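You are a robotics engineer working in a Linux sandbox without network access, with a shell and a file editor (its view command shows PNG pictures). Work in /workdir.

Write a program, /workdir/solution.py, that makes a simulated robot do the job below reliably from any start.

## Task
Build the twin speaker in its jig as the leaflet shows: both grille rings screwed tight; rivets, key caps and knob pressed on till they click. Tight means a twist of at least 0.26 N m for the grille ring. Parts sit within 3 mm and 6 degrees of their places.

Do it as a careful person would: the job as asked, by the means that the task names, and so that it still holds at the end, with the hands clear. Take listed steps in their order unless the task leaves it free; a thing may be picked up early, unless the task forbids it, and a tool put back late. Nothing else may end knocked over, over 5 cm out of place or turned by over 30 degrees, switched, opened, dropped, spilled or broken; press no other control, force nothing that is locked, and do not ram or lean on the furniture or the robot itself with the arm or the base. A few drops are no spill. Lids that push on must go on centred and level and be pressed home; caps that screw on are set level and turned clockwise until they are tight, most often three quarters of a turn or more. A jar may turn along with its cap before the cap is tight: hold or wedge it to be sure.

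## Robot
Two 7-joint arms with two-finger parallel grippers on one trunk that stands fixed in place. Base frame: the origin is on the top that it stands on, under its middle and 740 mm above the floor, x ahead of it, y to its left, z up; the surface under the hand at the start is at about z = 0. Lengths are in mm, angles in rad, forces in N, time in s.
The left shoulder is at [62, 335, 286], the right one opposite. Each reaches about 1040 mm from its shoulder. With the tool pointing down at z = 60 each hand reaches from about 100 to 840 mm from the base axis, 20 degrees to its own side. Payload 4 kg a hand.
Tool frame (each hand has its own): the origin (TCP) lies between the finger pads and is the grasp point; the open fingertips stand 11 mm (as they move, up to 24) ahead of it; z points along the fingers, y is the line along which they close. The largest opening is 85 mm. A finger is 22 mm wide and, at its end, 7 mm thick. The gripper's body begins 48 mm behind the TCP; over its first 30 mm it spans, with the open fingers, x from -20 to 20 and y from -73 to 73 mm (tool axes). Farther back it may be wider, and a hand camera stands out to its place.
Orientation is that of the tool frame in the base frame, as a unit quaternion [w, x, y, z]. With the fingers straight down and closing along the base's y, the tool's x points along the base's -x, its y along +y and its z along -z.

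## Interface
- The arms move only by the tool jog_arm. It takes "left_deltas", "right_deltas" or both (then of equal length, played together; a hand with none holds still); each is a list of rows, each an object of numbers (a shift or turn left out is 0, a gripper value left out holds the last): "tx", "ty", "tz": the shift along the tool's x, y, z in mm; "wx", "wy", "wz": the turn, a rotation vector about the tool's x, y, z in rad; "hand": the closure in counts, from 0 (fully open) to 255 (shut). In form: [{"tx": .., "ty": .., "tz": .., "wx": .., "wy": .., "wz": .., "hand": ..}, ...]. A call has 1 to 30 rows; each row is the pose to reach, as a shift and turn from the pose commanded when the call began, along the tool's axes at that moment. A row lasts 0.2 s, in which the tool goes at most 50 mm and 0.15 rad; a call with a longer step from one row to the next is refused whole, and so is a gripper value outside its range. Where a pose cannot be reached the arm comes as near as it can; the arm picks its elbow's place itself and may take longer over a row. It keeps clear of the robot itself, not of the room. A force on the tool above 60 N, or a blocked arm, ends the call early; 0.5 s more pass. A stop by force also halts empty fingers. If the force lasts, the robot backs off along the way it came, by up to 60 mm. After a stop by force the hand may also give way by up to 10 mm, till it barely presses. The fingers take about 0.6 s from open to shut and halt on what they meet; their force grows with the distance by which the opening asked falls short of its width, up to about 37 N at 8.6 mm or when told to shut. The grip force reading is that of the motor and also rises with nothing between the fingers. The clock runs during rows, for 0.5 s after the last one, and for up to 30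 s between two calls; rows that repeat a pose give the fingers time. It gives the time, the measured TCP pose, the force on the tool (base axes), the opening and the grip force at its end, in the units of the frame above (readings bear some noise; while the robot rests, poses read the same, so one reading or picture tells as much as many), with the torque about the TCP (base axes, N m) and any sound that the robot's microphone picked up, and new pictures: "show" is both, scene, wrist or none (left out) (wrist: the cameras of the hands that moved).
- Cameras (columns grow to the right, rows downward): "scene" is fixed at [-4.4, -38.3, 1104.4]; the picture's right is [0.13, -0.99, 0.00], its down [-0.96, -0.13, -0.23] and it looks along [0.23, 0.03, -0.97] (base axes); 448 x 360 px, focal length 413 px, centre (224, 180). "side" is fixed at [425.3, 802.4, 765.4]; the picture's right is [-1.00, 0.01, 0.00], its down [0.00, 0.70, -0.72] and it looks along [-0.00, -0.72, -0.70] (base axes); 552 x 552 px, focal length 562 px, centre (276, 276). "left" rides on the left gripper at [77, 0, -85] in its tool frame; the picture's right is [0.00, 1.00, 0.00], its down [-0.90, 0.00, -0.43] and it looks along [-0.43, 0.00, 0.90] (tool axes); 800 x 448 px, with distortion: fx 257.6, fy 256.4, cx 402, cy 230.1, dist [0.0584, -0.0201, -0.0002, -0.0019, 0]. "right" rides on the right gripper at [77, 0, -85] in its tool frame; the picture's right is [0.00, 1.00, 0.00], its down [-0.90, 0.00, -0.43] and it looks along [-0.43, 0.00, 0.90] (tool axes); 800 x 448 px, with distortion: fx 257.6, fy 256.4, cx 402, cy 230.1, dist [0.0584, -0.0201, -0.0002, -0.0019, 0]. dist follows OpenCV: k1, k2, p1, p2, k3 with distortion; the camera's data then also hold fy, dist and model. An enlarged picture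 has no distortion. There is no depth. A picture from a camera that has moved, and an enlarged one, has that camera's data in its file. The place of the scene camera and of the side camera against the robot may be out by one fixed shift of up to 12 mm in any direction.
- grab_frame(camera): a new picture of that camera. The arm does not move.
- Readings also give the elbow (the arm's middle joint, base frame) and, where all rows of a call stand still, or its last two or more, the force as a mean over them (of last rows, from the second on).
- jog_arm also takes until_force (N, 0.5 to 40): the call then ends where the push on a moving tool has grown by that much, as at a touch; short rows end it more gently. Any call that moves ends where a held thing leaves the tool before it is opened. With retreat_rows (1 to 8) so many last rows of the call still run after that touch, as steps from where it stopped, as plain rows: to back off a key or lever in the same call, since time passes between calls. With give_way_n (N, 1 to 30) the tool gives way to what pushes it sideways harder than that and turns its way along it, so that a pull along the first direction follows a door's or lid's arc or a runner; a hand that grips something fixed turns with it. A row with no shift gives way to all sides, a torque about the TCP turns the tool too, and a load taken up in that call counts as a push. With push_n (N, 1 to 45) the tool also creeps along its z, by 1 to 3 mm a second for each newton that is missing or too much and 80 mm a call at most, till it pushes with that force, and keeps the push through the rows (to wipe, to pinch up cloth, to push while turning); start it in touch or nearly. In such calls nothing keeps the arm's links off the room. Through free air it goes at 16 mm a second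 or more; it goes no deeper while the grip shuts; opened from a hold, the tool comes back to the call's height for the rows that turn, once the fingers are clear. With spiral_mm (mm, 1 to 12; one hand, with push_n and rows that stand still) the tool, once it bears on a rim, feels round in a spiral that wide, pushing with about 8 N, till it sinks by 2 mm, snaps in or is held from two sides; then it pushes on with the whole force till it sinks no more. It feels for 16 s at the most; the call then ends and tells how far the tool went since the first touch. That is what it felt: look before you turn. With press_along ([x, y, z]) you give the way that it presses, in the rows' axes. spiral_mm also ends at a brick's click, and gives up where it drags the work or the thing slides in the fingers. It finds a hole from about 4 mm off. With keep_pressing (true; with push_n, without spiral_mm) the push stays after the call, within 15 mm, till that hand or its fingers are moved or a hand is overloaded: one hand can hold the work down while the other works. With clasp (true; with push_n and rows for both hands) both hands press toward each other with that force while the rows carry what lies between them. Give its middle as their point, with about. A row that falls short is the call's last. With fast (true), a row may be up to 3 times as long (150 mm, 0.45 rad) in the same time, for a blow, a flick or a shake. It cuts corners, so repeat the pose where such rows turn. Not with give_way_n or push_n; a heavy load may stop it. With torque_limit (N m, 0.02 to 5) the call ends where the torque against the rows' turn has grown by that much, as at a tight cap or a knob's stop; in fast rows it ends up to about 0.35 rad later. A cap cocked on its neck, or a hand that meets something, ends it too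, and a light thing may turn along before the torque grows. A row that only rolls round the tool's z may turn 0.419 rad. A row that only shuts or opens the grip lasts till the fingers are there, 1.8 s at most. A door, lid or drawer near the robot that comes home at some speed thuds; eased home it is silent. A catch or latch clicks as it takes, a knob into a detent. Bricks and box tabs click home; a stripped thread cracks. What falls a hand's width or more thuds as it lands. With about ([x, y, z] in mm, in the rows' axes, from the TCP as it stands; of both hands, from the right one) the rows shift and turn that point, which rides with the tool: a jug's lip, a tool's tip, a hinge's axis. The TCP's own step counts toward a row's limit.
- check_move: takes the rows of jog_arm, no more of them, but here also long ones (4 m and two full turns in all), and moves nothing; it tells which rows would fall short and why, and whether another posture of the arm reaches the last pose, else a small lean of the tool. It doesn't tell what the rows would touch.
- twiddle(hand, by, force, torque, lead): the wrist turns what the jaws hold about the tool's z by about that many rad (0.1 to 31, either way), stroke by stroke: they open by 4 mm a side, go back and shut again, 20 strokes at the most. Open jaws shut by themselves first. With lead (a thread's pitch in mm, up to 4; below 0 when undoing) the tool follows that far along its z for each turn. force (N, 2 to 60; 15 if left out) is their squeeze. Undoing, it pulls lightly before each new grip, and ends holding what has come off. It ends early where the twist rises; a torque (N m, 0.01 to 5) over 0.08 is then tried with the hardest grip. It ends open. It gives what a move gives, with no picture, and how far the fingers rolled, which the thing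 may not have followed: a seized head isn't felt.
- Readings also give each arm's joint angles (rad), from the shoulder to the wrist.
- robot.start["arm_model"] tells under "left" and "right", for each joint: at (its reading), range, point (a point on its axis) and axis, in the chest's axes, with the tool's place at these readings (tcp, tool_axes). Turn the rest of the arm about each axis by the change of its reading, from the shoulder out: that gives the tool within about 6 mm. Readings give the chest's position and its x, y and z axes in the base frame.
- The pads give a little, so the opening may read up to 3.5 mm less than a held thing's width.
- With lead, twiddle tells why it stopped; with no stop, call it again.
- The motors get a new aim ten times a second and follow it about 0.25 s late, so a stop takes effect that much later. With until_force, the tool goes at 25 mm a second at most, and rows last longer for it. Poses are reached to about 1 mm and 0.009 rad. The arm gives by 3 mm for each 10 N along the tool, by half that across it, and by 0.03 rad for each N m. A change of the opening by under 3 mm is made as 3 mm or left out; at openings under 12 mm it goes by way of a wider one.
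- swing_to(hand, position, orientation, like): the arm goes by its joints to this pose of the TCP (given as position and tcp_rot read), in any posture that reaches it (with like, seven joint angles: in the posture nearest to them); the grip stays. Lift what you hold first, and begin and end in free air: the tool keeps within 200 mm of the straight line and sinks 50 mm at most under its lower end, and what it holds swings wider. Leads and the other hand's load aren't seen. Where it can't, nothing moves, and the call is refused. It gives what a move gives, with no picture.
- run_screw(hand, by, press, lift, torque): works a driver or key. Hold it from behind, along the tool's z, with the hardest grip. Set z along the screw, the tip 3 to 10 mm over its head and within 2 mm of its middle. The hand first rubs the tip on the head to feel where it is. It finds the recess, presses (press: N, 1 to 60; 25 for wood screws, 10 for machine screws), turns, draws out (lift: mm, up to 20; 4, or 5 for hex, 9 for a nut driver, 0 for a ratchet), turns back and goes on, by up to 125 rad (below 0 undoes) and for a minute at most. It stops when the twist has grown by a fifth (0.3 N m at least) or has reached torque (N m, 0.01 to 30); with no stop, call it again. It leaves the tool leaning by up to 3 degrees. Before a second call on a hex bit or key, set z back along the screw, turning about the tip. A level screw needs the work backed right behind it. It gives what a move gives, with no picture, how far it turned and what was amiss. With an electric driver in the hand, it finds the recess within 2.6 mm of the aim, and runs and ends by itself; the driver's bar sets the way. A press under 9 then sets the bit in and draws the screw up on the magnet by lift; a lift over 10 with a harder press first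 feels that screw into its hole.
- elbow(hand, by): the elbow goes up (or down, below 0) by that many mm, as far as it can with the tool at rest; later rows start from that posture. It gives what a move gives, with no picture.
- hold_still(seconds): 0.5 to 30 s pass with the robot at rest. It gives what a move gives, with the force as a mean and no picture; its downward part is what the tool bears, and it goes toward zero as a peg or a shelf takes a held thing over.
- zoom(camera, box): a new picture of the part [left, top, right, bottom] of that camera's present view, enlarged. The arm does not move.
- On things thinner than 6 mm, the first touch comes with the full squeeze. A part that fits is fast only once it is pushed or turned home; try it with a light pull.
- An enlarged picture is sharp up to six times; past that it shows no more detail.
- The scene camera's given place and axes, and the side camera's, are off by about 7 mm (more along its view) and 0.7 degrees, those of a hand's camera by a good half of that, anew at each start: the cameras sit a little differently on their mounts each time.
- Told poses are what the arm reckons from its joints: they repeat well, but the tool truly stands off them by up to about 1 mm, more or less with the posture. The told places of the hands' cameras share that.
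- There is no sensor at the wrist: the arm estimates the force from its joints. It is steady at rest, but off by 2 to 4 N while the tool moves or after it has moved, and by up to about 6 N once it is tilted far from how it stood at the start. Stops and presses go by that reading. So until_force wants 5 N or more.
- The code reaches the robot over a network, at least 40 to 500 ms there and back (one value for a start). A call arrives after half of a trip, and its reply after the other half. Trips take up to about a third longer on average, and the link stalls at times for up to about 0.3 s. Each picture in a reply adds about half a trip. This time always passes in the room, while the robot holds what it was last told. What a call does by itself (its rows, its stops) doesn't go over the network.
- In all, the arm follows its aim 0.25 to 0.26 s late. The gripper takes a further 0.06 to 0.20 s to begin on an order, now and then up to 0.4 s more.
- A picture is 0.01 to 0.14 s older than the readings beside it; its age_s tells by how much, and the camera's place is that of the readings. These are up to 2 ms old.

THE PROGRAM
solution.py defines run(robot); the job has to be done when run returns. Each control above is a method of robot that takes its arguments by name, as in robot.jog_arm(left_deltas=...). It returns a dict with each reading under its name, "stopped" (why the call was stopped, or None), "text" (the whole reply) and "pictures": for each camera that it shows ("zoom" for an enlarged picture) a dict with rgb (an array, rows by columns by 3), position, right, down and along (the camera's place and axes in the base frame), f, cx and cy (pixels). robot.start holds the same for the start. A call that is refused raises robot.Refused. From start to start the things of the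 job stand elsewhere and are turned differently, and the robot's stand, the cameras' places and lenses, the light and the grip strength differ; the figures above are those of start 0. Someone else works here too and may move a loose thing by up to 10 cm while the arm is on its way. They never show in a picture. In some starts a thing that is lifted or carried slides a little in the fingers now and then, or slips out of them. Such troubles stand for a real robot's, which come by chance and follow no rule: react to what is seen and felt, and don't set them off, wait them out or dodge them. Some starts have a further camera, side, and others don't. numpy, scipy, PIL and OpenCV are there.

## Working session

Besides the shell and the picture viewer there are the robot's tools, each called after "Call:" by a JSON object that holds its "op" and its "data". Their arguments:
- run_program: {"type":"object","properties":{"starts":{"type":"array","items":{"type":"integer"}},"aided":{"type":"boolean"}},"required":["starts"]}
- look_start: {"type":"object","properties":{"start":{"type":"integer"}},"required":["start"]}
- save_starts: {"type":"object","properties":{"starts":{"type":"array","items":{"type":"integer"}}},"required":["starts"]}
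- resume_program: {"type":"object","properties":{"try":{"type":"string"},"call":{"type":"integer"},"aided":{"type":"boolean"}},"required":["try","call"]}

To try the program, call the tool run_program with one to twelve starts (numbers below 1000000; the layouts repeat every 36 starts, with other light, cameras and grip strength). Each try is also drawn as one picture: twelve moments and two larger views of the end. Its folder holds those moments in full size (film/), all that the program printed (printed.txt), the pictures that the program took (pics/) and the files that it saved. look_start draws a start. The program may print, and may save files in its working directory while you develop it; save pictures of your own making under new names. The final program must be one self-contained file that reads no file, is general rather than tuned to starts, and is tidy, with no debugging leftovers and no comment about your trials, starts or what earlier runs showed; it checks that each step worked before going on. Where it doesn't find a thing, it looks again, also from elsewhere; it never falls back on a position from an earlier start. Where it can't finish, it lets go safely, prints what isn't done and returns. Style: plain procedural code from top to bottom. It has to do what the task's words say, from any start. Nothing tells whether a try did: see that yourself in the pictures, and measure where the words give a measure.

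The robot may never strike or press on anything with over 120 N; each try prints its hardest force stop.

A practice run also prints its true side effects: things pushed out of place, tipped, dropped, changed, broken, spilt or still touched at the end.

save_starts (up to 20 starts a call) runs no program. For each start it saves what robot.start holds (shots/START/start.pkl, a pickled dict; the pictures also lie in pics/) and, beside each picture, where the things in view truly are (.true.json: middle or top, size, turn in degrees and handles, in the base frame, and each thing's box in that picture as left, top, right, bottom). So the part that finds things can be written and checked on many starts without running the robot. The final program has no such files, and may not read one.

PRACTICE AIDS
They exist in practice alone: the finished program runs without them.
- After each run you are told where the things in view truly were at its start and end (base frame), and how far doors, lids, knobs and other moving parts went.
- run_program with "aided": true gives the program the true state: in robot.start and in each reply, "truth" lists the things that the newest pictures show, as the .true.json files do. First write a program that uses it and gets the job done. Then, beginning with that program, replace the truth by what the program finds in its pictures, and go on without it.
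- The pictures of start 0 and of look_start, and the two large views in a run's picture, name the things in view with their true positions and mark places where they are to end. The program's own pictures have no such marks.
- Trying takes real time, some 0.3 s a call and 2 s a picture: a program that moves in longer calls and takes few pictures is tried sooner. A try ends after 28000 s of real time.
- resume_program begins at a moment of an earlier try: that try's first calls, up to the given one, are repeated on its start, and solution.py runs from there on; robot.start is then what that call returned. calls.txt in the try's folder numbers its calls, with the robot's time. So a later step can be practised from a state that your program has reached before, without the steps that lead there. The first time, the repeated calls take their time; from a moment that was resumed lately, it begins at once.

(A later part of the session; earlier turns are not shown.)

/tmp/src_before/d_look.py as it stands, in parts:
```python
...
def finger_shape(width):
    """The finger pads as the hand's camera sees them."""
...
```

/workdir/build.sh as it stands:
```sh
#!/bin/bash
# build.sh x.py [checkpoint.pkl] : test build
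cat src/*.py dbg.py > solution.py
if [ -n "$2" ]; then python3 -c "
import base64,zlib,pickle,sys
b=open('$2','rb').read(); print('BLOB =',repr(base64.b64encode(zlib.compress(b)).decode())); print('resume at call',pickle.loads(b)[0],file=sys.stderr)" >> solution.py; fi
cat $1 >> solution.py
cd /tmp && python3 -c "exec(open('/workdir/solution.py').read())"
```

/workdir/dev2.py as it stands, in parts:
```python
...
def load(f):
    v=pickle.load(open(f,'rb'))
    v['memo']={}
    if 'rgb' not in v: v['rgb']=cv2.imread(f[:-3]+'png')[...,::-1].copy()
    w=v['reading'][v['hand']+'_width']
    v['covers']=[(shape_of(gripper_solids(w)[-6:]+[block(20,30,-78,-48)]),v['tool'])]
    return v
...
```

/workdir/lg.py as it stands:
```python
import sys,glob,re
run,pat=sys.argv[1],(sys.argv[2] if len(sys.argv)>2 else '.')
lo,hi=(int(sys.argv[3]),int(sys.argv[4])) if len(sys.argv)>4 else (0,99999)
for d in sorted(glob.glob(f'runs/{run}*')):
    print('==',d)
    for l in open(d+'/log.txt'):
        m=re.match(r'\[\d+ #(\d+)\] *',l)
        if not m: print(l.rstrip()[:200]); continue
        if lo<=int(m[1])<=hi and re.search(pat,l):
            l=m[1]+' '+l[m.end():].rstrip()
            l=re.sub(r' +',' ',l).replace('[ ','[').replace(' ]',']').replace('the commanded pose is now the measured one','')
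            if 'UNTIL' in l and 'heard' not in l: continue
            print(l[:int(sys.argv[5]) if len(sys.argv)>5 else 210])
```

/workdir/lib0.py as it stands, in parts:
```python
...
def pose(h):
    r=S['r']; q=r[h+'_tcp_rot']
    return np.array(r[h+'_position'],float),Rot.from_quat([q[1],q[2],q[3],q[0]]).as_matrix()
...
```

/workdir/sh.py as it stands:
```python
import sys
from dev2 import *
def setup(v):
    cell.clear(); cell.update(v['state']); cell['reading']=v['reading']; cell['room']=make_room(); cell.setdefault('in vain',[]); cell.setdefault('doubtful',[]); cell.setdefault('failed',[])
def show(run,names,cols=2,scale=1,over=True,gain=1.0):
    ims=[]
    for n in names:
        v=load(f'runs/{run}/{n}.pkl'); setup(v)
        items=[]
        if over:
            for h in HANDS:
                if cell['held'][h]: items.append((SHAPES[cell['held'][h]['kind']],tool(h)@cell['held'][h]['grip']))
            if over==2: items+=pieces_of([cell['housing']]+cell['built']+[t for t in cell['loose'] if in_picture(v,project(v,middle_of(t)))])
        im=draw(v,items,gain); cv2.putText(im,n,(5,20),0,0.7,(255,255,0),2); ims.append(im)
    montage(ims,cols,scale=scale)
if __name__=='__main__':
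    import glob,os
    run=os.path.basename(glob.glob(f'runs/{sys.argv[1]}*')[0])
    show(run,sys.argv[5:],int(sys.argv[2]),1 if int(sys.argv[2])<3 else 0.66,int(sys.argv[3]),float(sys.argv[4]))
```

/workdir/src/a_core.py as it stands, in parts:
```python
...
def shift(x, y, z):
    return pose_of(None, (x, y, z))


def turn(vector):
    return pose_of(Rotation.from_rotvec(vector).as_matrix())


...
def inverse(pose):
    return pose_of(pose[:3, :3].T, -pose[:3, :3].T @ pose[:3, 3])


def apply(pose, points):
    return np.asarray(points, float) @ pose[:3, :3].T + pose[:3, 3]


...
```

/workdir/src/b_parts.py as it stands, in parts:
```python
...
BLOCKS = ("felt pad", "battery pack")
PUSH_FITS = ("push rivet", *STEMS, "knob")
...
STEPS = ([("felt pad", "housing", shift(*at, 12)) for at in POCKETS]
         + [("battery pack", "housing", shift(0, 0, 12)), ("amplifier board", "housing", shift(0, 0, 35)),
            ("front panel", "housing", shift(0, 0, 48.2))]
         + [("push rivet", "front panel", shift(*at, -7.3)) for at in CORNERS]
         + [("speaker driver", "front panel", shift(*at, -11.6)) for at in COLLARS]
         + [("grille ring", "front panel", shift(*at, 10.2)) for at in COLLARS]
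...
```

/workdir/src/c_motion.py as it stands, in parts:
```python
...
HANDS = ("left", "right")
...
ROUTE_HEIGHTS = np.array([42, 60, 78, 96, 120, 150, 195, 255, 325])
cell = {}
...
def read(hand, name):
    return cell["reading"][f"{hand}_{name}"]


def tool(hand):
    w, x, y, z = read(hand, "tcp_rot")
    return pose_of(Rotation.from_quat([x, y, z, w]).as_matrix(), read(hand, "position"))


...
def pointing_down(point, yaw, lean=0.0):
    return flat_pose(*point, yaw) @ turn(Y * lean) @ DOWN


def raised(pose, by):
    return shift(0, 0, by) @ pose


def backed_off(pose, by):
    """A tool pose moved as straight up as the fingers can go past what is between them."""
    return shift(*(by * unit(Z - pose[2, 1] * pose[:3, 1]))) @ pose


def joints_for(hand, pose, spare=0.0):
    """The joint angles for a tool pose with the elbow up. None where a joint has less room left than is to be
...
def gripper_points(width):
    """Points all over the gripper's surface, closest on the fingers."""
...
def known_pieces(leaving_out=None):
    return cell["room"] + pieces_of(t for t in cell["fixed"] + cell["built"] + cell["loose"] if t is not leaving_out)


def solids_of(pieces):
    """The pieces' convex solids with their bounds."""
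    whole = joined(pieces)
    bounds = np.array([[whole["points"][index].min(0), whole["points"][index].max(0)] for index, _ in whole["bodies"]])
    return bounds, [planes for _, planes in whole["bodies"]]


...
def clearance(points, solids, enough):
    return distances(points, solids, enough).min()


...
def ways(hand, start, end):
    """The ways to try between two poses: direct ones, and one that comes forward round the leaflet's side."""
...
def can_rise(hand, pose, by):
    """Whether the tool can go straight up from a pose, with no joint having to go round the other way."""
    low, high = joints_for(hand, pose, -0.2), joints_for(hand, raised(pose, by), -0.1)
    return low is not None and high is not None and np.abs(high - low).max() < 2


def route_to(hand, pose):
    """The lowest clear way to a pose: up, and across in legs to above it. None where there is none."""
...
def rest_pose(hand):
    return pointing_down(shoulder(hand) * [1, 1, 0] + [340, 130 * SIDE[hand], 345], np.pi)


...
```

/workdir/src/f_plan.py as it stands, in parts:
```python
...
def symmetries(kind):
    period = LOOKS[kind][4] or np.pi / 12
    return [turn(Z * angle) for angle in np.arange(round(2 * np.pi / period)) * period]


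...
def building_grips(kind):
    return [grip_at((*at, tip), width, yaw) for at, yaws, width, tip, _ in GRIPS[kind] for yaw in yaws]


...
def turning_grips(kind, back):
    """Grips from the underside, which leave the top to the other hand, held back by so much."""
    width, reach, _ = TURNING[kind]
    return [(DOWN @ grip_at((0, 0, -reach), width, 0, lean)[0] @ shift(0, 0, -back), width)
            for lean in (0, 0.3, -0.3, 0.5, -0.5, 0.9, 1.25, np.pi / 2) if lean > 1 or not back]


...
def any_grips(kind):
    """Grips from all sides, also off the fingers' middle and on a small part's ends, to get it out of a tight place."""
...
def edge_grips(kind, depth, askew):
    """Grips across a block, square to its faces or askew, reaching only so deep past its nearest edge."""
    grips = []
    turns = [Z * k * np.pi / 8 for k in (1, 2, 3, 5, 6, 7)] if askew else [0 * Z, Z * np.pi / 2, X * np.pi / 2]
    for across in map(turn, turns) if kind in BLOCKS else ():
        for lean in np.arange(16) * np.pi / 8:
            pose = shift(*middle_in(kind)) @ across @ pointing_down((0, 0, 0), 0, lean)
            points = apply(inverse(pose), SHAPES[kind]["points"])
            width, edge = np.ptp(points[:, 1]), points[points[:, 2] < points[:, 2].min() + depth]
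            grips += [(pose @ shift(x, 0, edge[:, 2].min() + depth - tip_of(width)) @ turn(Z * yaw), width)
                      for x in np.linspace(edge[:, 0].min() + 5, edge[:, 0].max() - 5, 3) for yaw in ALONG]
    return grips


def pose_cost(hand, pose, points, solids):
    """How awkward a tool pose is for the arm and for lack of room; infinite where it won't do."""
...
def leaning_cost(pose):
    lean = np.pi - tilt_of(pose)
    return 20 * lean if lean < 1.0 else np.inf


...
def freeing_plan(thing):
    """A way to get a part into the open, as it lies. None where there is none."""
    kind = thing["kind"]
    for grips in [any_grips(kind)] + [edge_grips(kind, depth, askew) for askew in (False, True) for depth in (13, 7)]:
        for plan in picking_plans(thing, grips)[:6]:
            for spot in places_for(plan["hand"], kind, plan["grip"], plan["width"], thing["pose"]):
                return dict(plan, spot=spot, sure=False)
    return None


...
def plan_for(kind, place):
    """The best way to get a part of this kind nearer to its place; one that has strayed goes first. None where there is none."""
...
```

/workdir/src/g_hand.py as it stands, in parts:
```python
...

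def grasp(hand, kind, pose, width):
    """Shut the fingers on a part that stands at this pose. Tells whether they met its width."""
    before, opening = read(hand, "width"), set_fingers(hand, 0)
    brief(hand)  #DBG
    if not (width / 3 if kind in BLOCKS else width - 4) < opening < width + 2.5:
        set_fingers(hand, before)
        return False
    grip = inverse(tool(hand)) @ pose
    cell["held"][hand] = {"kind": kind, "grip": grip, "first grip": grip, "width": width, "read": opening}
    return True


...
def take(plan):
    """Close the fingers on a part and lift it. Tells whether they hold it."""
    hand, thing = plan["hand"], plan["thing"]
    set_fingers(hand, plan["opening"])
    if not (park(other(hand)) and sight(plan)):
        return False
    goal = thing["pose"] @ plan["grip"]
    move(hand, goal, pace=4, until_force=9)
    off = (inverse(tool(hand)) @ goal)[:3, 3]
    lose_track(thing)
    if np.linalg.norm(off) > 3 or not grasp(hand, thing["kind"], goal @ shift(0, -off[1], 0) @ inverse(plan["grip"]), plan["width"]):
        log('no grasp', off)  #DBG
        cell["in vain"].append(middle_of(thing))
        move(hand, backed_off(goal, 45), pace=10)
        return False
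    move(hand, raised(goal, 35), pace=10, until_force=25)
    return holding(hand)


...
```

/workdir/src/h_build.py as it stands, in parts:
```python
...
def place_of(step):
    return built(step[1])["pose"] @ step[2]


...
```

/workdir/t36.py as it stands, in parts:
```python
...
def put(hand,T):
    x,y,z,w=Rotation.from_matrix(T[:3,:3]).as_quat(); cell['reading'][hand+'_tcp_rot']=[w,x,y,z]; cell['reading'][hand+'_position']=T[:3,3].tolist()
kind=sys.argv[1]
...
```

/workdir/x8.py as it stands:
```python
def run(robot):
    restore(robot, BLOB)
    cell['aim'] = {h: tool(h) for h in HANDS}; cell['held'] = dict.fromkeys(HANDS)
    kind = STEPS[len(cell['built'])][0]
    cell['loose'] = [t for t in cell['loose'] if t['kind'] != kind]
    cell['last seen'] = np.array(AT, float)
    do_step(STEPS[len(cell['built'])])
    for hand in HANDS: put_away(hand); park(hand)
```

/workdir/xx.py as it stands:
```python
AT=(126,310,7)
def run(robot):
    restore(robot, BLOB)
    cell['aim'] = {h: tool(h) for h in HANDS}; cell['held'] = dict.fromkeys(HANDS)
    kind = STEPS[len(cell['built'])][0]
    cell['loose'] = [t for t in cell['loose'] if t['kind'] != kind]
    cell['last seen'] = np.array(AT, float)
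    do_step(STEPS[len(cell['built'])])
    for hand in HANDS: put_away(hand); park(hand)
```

View /workdir/v/a.png

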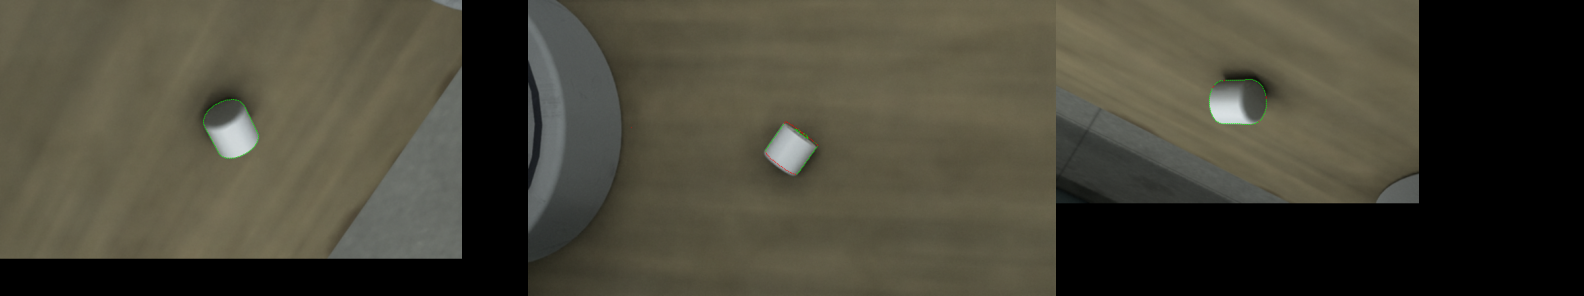

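```bash
cd /workdir; cat > t48.py <<'E'
from sh import *
import dev2; dev2.log=lambda *a:0
import collections
th,c=pickle.load(open('case104.pkl','rb')); cell.clear(); cell.update(c); cell['failed']=[]
th=[t for t in cell['loose'] if np.allclose(t['pose'],th['pose'])][0]
solids=solids_of(known_pieces(th)); kind=th['kind']
def why(hand,pose,points):
    if leaning_cost(pose)==np.inf: return 'lean'
    if np.any(apply(pose, points)[:, 2] < np.interp(points[:, 2], [-30, 0], [6, 0])): return 'floor'
    joints = joints_for(hand, pose, 0.03)
    if joints is None: return 'joints'
    if joints_for(hand, raised(pose, 80), 0.03) is None: return 'joints80'
    room = clearance(apply(raised(pose, 3), points), solids, 14)
    if room<1.5: return 'room'
    if any(clearance(apply(backed_off(pose, by), points[::2]), solids, least) < least for by, least in ((20, 1), (60, 8))): return 'room2'
    return 'ok'
for name,grips in (('any',any_grips(kind)),('build',building_grips(kind)),('turn',turning_grips(kind,0))):
  for hand in HANDS:
    C=collections.Counter()
    for g,w in grips:
        pts=gripper_points(w+6)
        for tw in symmetries(kind):
            p=th['pose']@tw@g
            r=why(hand,p,pts); C[r]+=1
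            if r in('joints80','room','room2','ok') and C[r]<4: print(r,p[:3,2].round(2),p[:3,0].round(2),joints_for(hand,p))
    print(name,hand,C)
# which tool directions are reachable at all
for lean in (0,0.2,0.4,0.6,0.8,0.95):
    row=''
    for b in np.arange(16)*np.pi/8:
        n=0;m=0
        for roll in np.arange(12)*np.pi/6:
            p=shift(5,111,0)@turn(lean*np.array([-np.sin(b),np.cos(b),0]))@pointing_down((0,0,27),roll)
            n+=joints_for('left',p,0.03) is not None
            m+=pose_cost('left',p,gripper_points(20),solids)<np.inf
        row+=f'{n:3d}/{m:<2d}'
    print(lean,row)
E
python3 t48.py
```

```text
room [-0.56  0.38 -0.74] [ 0.61 -0.41 -0.68] [ 1.22  0.85  0.    2.13 -0.54  0.88 -0.13]
room [-0.56  0.38 -0.74] [ 0.61 -0.41 -0.68] [ 1.22  0.84  0.    2.13 -0.53  0.88 -0.14]
room [-0.28  0.2  -0.94] [ 0.78 -0.52 -0.34] [ 1.44  0.62  0.    2.38 -0.6   0.46 -0.26]
joints80 [-0.66  0.23 -0.71] [-0.51  0.56  0.65] [ 1.07  0.86  0.    2.23 -0.69  0.82 -2.83]
any left Counter({'lean': 2136, 'floor': 387, 'joints': 58, 'room': 10, 'joints80': 1})
room [-0.56  0.38 -0.74] [ 0.61 -0.41 -0.68] [ 1.2   0.84  0.    2.22 -1.71  0.73 -0.11]
room [-0.56  0.38 -0.74] [ 0.61 -0.41 -0.68] [ 1.19  0.83  0.    2.22 -1.7   0.73 -0.12]
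room [-0.28  0.2  -0.94] [ 0.78 -0.52 -0.34] [ 1.47  0.68  0.    2.1  -1.05  0.35 -1.06]
any right Counter({'lean': 2136, 'floor': 387, 'joints': 56, 'room': 13})
build left Counter({'lean': 24})
build right Counter({'lean': 24})
turn left Counter({'lean': 173, 'floor': 18, 'joints': 1})
turn right Counter({'lean': 173, 'floor': 18, 'joints': 1})
0   0/0   0/0   0/0   0/0   0/0   0/0   0/0   0/0   0/0   0/0   0/0   0/0   0/0   0/0   0/0   0/0 
0.2   0/0   0/0   0/0   0/0   0/0   0/0   0/0   0/0   0/0  11/0  11/0  11/0  11/0  11/0  11/0   0/0 
0.4   0/0   0/0   0/0   0/0   0/0   0/0   0/0   0/0  11/0  11/0  11/0  11/0  11/0  11/0  11/0  11/0 
0.6  11/0   0/0   0/0   0/0   0/0   0/0   0/0   0/0   0/0  11/0   0/0   0/0   0/0   0/0  11/0  11/0 
0.8  11/0   0/0   0/0   0/0   0/0   0/0   0/0   0/0   0/0   0/0   0/0   0/0   0/0   0/0  11/0  11/0 
0.95  11/0   0/0   0/0   0/0   0/0   0/0   0/0   0/0   0/0   0/0   0/0   0/0   0/0   0/0  11/0  11/0 
```

```bash
cd /workdir; cp -r src src_old6; cat ed.py; python3 - <<'E'
from ed import *
import re
p='src/f_plan.py'; s=open(p).read()
s=s.replace('''    """Grips across a block, square to its faces or askew, reaching only so deep past its nearest edge."""
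    grips = []
    turns = [Z * k * np.pi / 8 for k in (1, 2, 3, 5, 6, 7)] if askew else [0 * Z, Z * np.pi / 2, X * np.pi / 2]
    for across in map(turn, turns) if kind in BLOCKS else ():
''','''    """Grips across a block or a small part, square to it or askew, reaching only so deep past its nearest edge."""
    grips, turns = [], []
    if kind in BLOCKS:
        turns = [Z * k * np.pi / 8 for k in (1, 2, 3, 5, 6, 7)] if askew else [0 * Z, Z * np.pi / 2, X * np.pi / 2]
    elif kind in PUSH_FITS and askew:
        turns = [X * k * np.pi / 8 for k in (1, 2, 3, 5, 6, 7)]
    for across in map(turn, turns):
''')
s=s.replace("for askew in (False, True) for depth in (13, 7)]:","for askew in (False, True) for depth in (13, 10, 7)]:")
open(p,'w').write(s)
p='src/g_hand.py'; s=open(p).read()
s=s.replace('''def grasp(hand, kind, pose, width):
    """Shut the fingers on a part that stands at this pose. Tells whether they met its width."""''','''def grasp(hand, kind, pose, width, may_turn=False):
    """Shut the fingers on a part that stands at this pose. Tells whether they met its width, or less if it may turn."""''')
s=s.replace("if not (width / 3 if kind in BLOCKS else width - 4) < opening","if not (width / 3 if may_turn or kind in BLOCKS else width - 4) < opening")
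s=s.replace('''    if np.linalg.norm(off) > 3 or not grasp(hand, thing["kind"], goal @ shift(0, -off[1], 0) @ inverse(plan["grip"]), plan["width"]):
''','''    pose = goal @ shift(0, -off[1], 0) @ inverse(plan["grip"])
    if np.linalg.norm(off) > 3 or not grasp(hand, thing["kind"], pose, plan["width"], not plan.get("sure", True)):
''')
open(p,'w').write(s)
E
diff -r src src_old6 | wc -l
cat > t49.py <<'E'
from sh import *
import dev2; dev2.log=lambda *a:0
th,c=pickle.load(open('case104.pkl','rb')); cell.clear(); cell.update(c); cell['failed']=[]
th=[t for t in cell['loose'] if np.allclose(t['pose'],th['pose'])][0]
def put(hand,T):
    x,y,z,w=Rotation.from_matrix(T[:3,:3]).as_quat(); cell['reading'][hand+'_tcp_rot']=[w,x,y,z]; cell['reading'][hand+'_position']=T[:3,3].tolist()
for h in HANDS: put(h,rest_pose(h))
t0=time.time()
p=plan_for(th['kind'],place_of(STEPS[len(cell['built'])])); print(p and [(k,v) for k,v in p.items() if k not in ('thing','grip')],time.time()-t0)
g=th['pose']@p['grip']; print(g, joints_for(p['hand'],g), 'askew', np.arcsin(p['grip'][2,1]), 'low', apply(g,finger_shape(p['width'])['points'])[:,2].min())
for back in (65,35,0):
    v=raised(g,73)@shift(-back,0,0); print(joints_for(p['hand'],v), route_to(p['hand'],v) is not None if joints_for(p['hand'],v) is not None else None)
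E
python3 t49.py
```

```text
def sub(p, old, new, n=1):
    p='src/'+p; s=open(p).read(); assert s.count(old)==n, (p, old, s.count(old)); open(p,'w').write(s.replace(old,new))
def between(p, a, b, new):
    p='src/'+p; s=open(p).read(); i=s.index(a); j=s.index(b,i) if b else len(s); open(p,'w').write(s[:i]+new+s[j:])
34
[('cost', np.float64(22.495619302119373)), ('hand', 'right'), ('width', np.float64(17.25340546095176)), ('opening', np.float64(29.25340546095176)), ('spot', array([[ -0.02,   0.83,  -0.56, 453.36],
       [ -0.04,  -0.56,  -0.83, 244.48],
       [ -1.  ,   0.01,   0.04,   6.54],
       [  0.  ,   0.  ,   0.  ,   1.  ]])), ('sure', False)] 10.155993700027466
[[  0.72   0.19  -0.67  15.53]
 [  0.12  -0.98  -0.15 113.35]
 [ -0.68   0.02  -0.73  23.56]
 [  0.     0.     0.     1.  ]] [ 1.25  0.98  0.    1.61 -0.71  1.11 -0.56] askew 0.7853981633974483 low -0.07200504330872448
[ 1.34  0.73  0.    1.67 -0.71  1.22 -0.74] False
[ 1.3   0.78  0.    1.64 -0.69  1.22 -0.7 ] False
[ 1.25  0.84  0.    1.61 -0.67  1.22 -0.66] False
```

```bash
cd /workdir; cat >> t49.py <<'E'
hand=p['hand']; points=gripper_points(p['opening'])[::3]; solids=solids_of(known_pieces())
print('width',read(hand,'width'))
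v=raised(g,73)
for h in ROUTE_HEIGHTS:
    e=raised(v,max(h-apply(v,points)[:,2].min(),0)); print(h,can_rise(hand,v,e[2,3]-v[2,3]),round(clearance(apply(e,points),solids,40),1),round(clearance(apply(e,gripper_points(85)),solids,40),1),[min(round(clearance(apply(s,points),solids,40)) for leg in r for s in leg) for r in ways(hand,tool(hand),e)])
E
python3 t49.py | tail -10
```

```text
width 84.8
42 True 19.7 8.1 [17, -2]
60 True 19.7 8.1 [17, -2]
78 True 20.9 8.1 [17, -2]
96 True 20.9 8.1 [16, 6]
120 True 20.9 8.1 [20, 12]
150 True 20.9 8.1 [20, 11]
195 True 20.9 8.1 [19, 11]
255 True 20.9 8.1 [19, 10]
325 True 20.9 8.1 [19, 10]
```

```bash
cd /workdir; sed -n '664,676p' runs/035_start104/calls.txt | cut -c1-120; (echo "AT=(5,111,7)"; cat x8.py) > xx.py; ./build.sh xx.py runs/035_start104/cp_14.pkl
```

```text
664 1902.9 s jog_arm
665 1906.6 s swing_to
666 1907.9 s jog_arm
667 1909.7 s jog_arm
668 1912.0 s swing_to
669 1912.2 s zoom
670 1920.6 s swing_to
671 1920.8 s zoom
672 1932.0 s swing_to
673 1932.2 s zoom
674 1954.0 s jog_arm
675 1957.7 s swing_to
676 1957.8 s zoom
resume at call 654
```

Call:
{"op": "resume_program", "data": {"try": "035_start104", "call": 674}}

```text
start 104: the program ran to its end; ended at 2235 s after 89 calls; force stops 0; side effects: none; picture: runs/036_start104/film.png
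truly, at the start (base frame, mm): battery pack middle [197.0, 267.0, 10.0], turned -120.0 degrees; felt pad middle [315.0, 318.0, 8.0], turned 21.0 degrees; felt pad middle [296.0, 556.0, 8.0], turned 133.0 degrees; amplifier board middle [479.0, 187.0, 15.0], turned 102.0 degrees; front panel middle [482.0, 463.0, 7.0], turned 14.0 degrees; speaker driver middle [175.0, -122.0, 17.0], turned -116.0 degrees; speaker driver middle [126.0, -215.0, 17.0], turned -43.0 degrees; grille ring middle [316.0, -108.0, 10.0], turned 9.0 degrees; grille ring middle [411.0, -122.0, 10.0], turned -98.0 degrees; push rivet middle [486.0, -11.0, 12.0], turned 144.0 degrees; push rivet middle [400.0, 103.0, 12.0], turned -171.0 degrees; push rivet middle [550.0, -228.0, 12.0], turned 151.0 degrees; push rivet middle [275.0, -249.0, 12.0], turned -122.0 degrees; red key cap middle [378.0, -266.0, 6.0], turned 176.0 degrees; white key cap middle [430.0, -368.0, 6.0], turned 94.0 degrees; yellow key cap middle [504.0, -304.0, 6.0], turned -157.0 degrees
truly, at the end (base frame, mm): battery pack middle [309.0, 90.0, 22.0], turned 91.0 degrees; felt pad middle [310.0, 22.0, 20.0], turned 90.0 degrees; felt pad middle [309.0, 158.0, 20.0], turned 90.0 degrees; amplifier board middle [310.0, 90.0, 50.0], turned -89.0 degrees; front panel middle [310.0, 91.0, 55.0], turned -90.0 degrees; speaker driver middle [310.0, 156.0, 53.0], turned -130.0 degrees; speaker driver middle [311.0, 24.0, 53.0], turned -42.0 degrees; grille ring middle [309.0, 157.0, 64.0], turned 148.0 degrees; grille ring middle [310.0, 25.0, 64.0], turned 131.0 degrees; push rivet middle [274.0, -11.0, 53.0], turned -60.0 degrees; push rivet middle [273.0, 191.0, 53.0], turned 154.0 degrees; push rivet middle [345.0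, 192.0, 53.0], turned 179.0 degrees; push rivet middle [346.0, -10.0, 53.0], turned 46.0 degrees; red key cap middle [293.0, 108.0, 62.0], turned -123.0 degrees; white key cap middle [294.0, 90.0, 62.0], turned -159.0 degrees; yellow key cap middle [504.0, -304.0, 6.0], turned -157.0 degrees
```

```bash
cd /workdir; python3 lg.py 036 '.' 0 9999 170 | grep -v strays | head -50
```

```text
== runs/036_start104
654 find again white key cap [5. 111. 25.] 130
660 >> jog_arm ["left hand out of reach, approached as far as the arm can: row 5 (row 5: the arm would meet the robot's body; short by 11.0 mm and 0.0 rad)"]
672 >> jog_arm ["left hand out of reach, approached as far as the arm can: row 5 (row 5: the arm would meet the robot's body; short by 11.0 mm and 0.0 rad)"]
676 PLAN white key cap ('right', 22.6, array([0.71, -0.5 , -0.5]), 29.25340546095176, ['spot'])
682 look1 white key cap 0.96 [0.3 0.82 -0.74] 0.01
684 look2 white key cap 0.95 [-0.18 -0.31 0.25] [1.06 114.91 7.21]
686 right [17.0, 114.6, 24.9] F [0.0, -1.2, 2.3] T [0.18, 0.08, -0.22] w 16.8 27.8
692 held 0.71 [-1.53 -1.08 2.02] [0. 0. 0.]
694 set down [453.36 244.49 6.55] [-0.43 -0.6 -1.]
696 find again white key cap [450. 239.52 25.] 130
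711 PLAN white key cap ('left', 14.2, array([1., 0., 0.]), 25.3, ['hand_over'])
714 look1 white key cap 0.88 [0.32 -0.22 0.89] 0.01
716 look2 white key cap 0.97 [-0.25 -0.08 -1.33] [454.16 245.6 6.61]
718 left [457.9, 251.7, 25.9] F [2.1, -0.1, 0.2] T [-0.04, 0.35, 0.04] w 12.7 28.4
722 held 0.96 [-0.79 -0.08 0.83] [0. 0. 0.]
726 right [449.7, 81.2, 124.7] F [1.0, -2.9, 1.2] T [0.1, -0.27, 0.0] w 12.5 28.0
729 place white key cap right 10.0
734 held 0.98 [-0.39 0.35 -0.25] [0. 0. 0.]
735 locate amplifier board [0.71 0.7] [0.27 -0.19 0.15] 1.2 [309.85 89.33 34.33]
735 peg 0.86 [0.03 -0.1 0.]
737 touch white key cap (0, 0) [0.43 -0.08 -2.26] [-1.25 -0.53 -1.58]
737 right [293.7, 89.4, 88.4] F [-0.5, -0.6, 0.5] T [0.08, 0.12, 0.06] w 12.5 27.3
738 >> jog_arm ['heard: snap'] {'heard': 'snap'}
738 push 12
738 right [293.6, 89.7, 87.2] F [-1.5, -1.9, 12.0] T [-0.1, 0.1, -0.07] w 12.5 27.9
741 SEAT white key cap 1.0 0.51 [-0.32 0.17 0.35] [0.31 -0.15 -0.]
741 checkpoint 15
```

```bash
cd /workdir; ./build.sh x0.py; cat x0.py | head; df -h . | tail -1
```

```text
/dev/vda        252G  9.8G   72G  13% /
```

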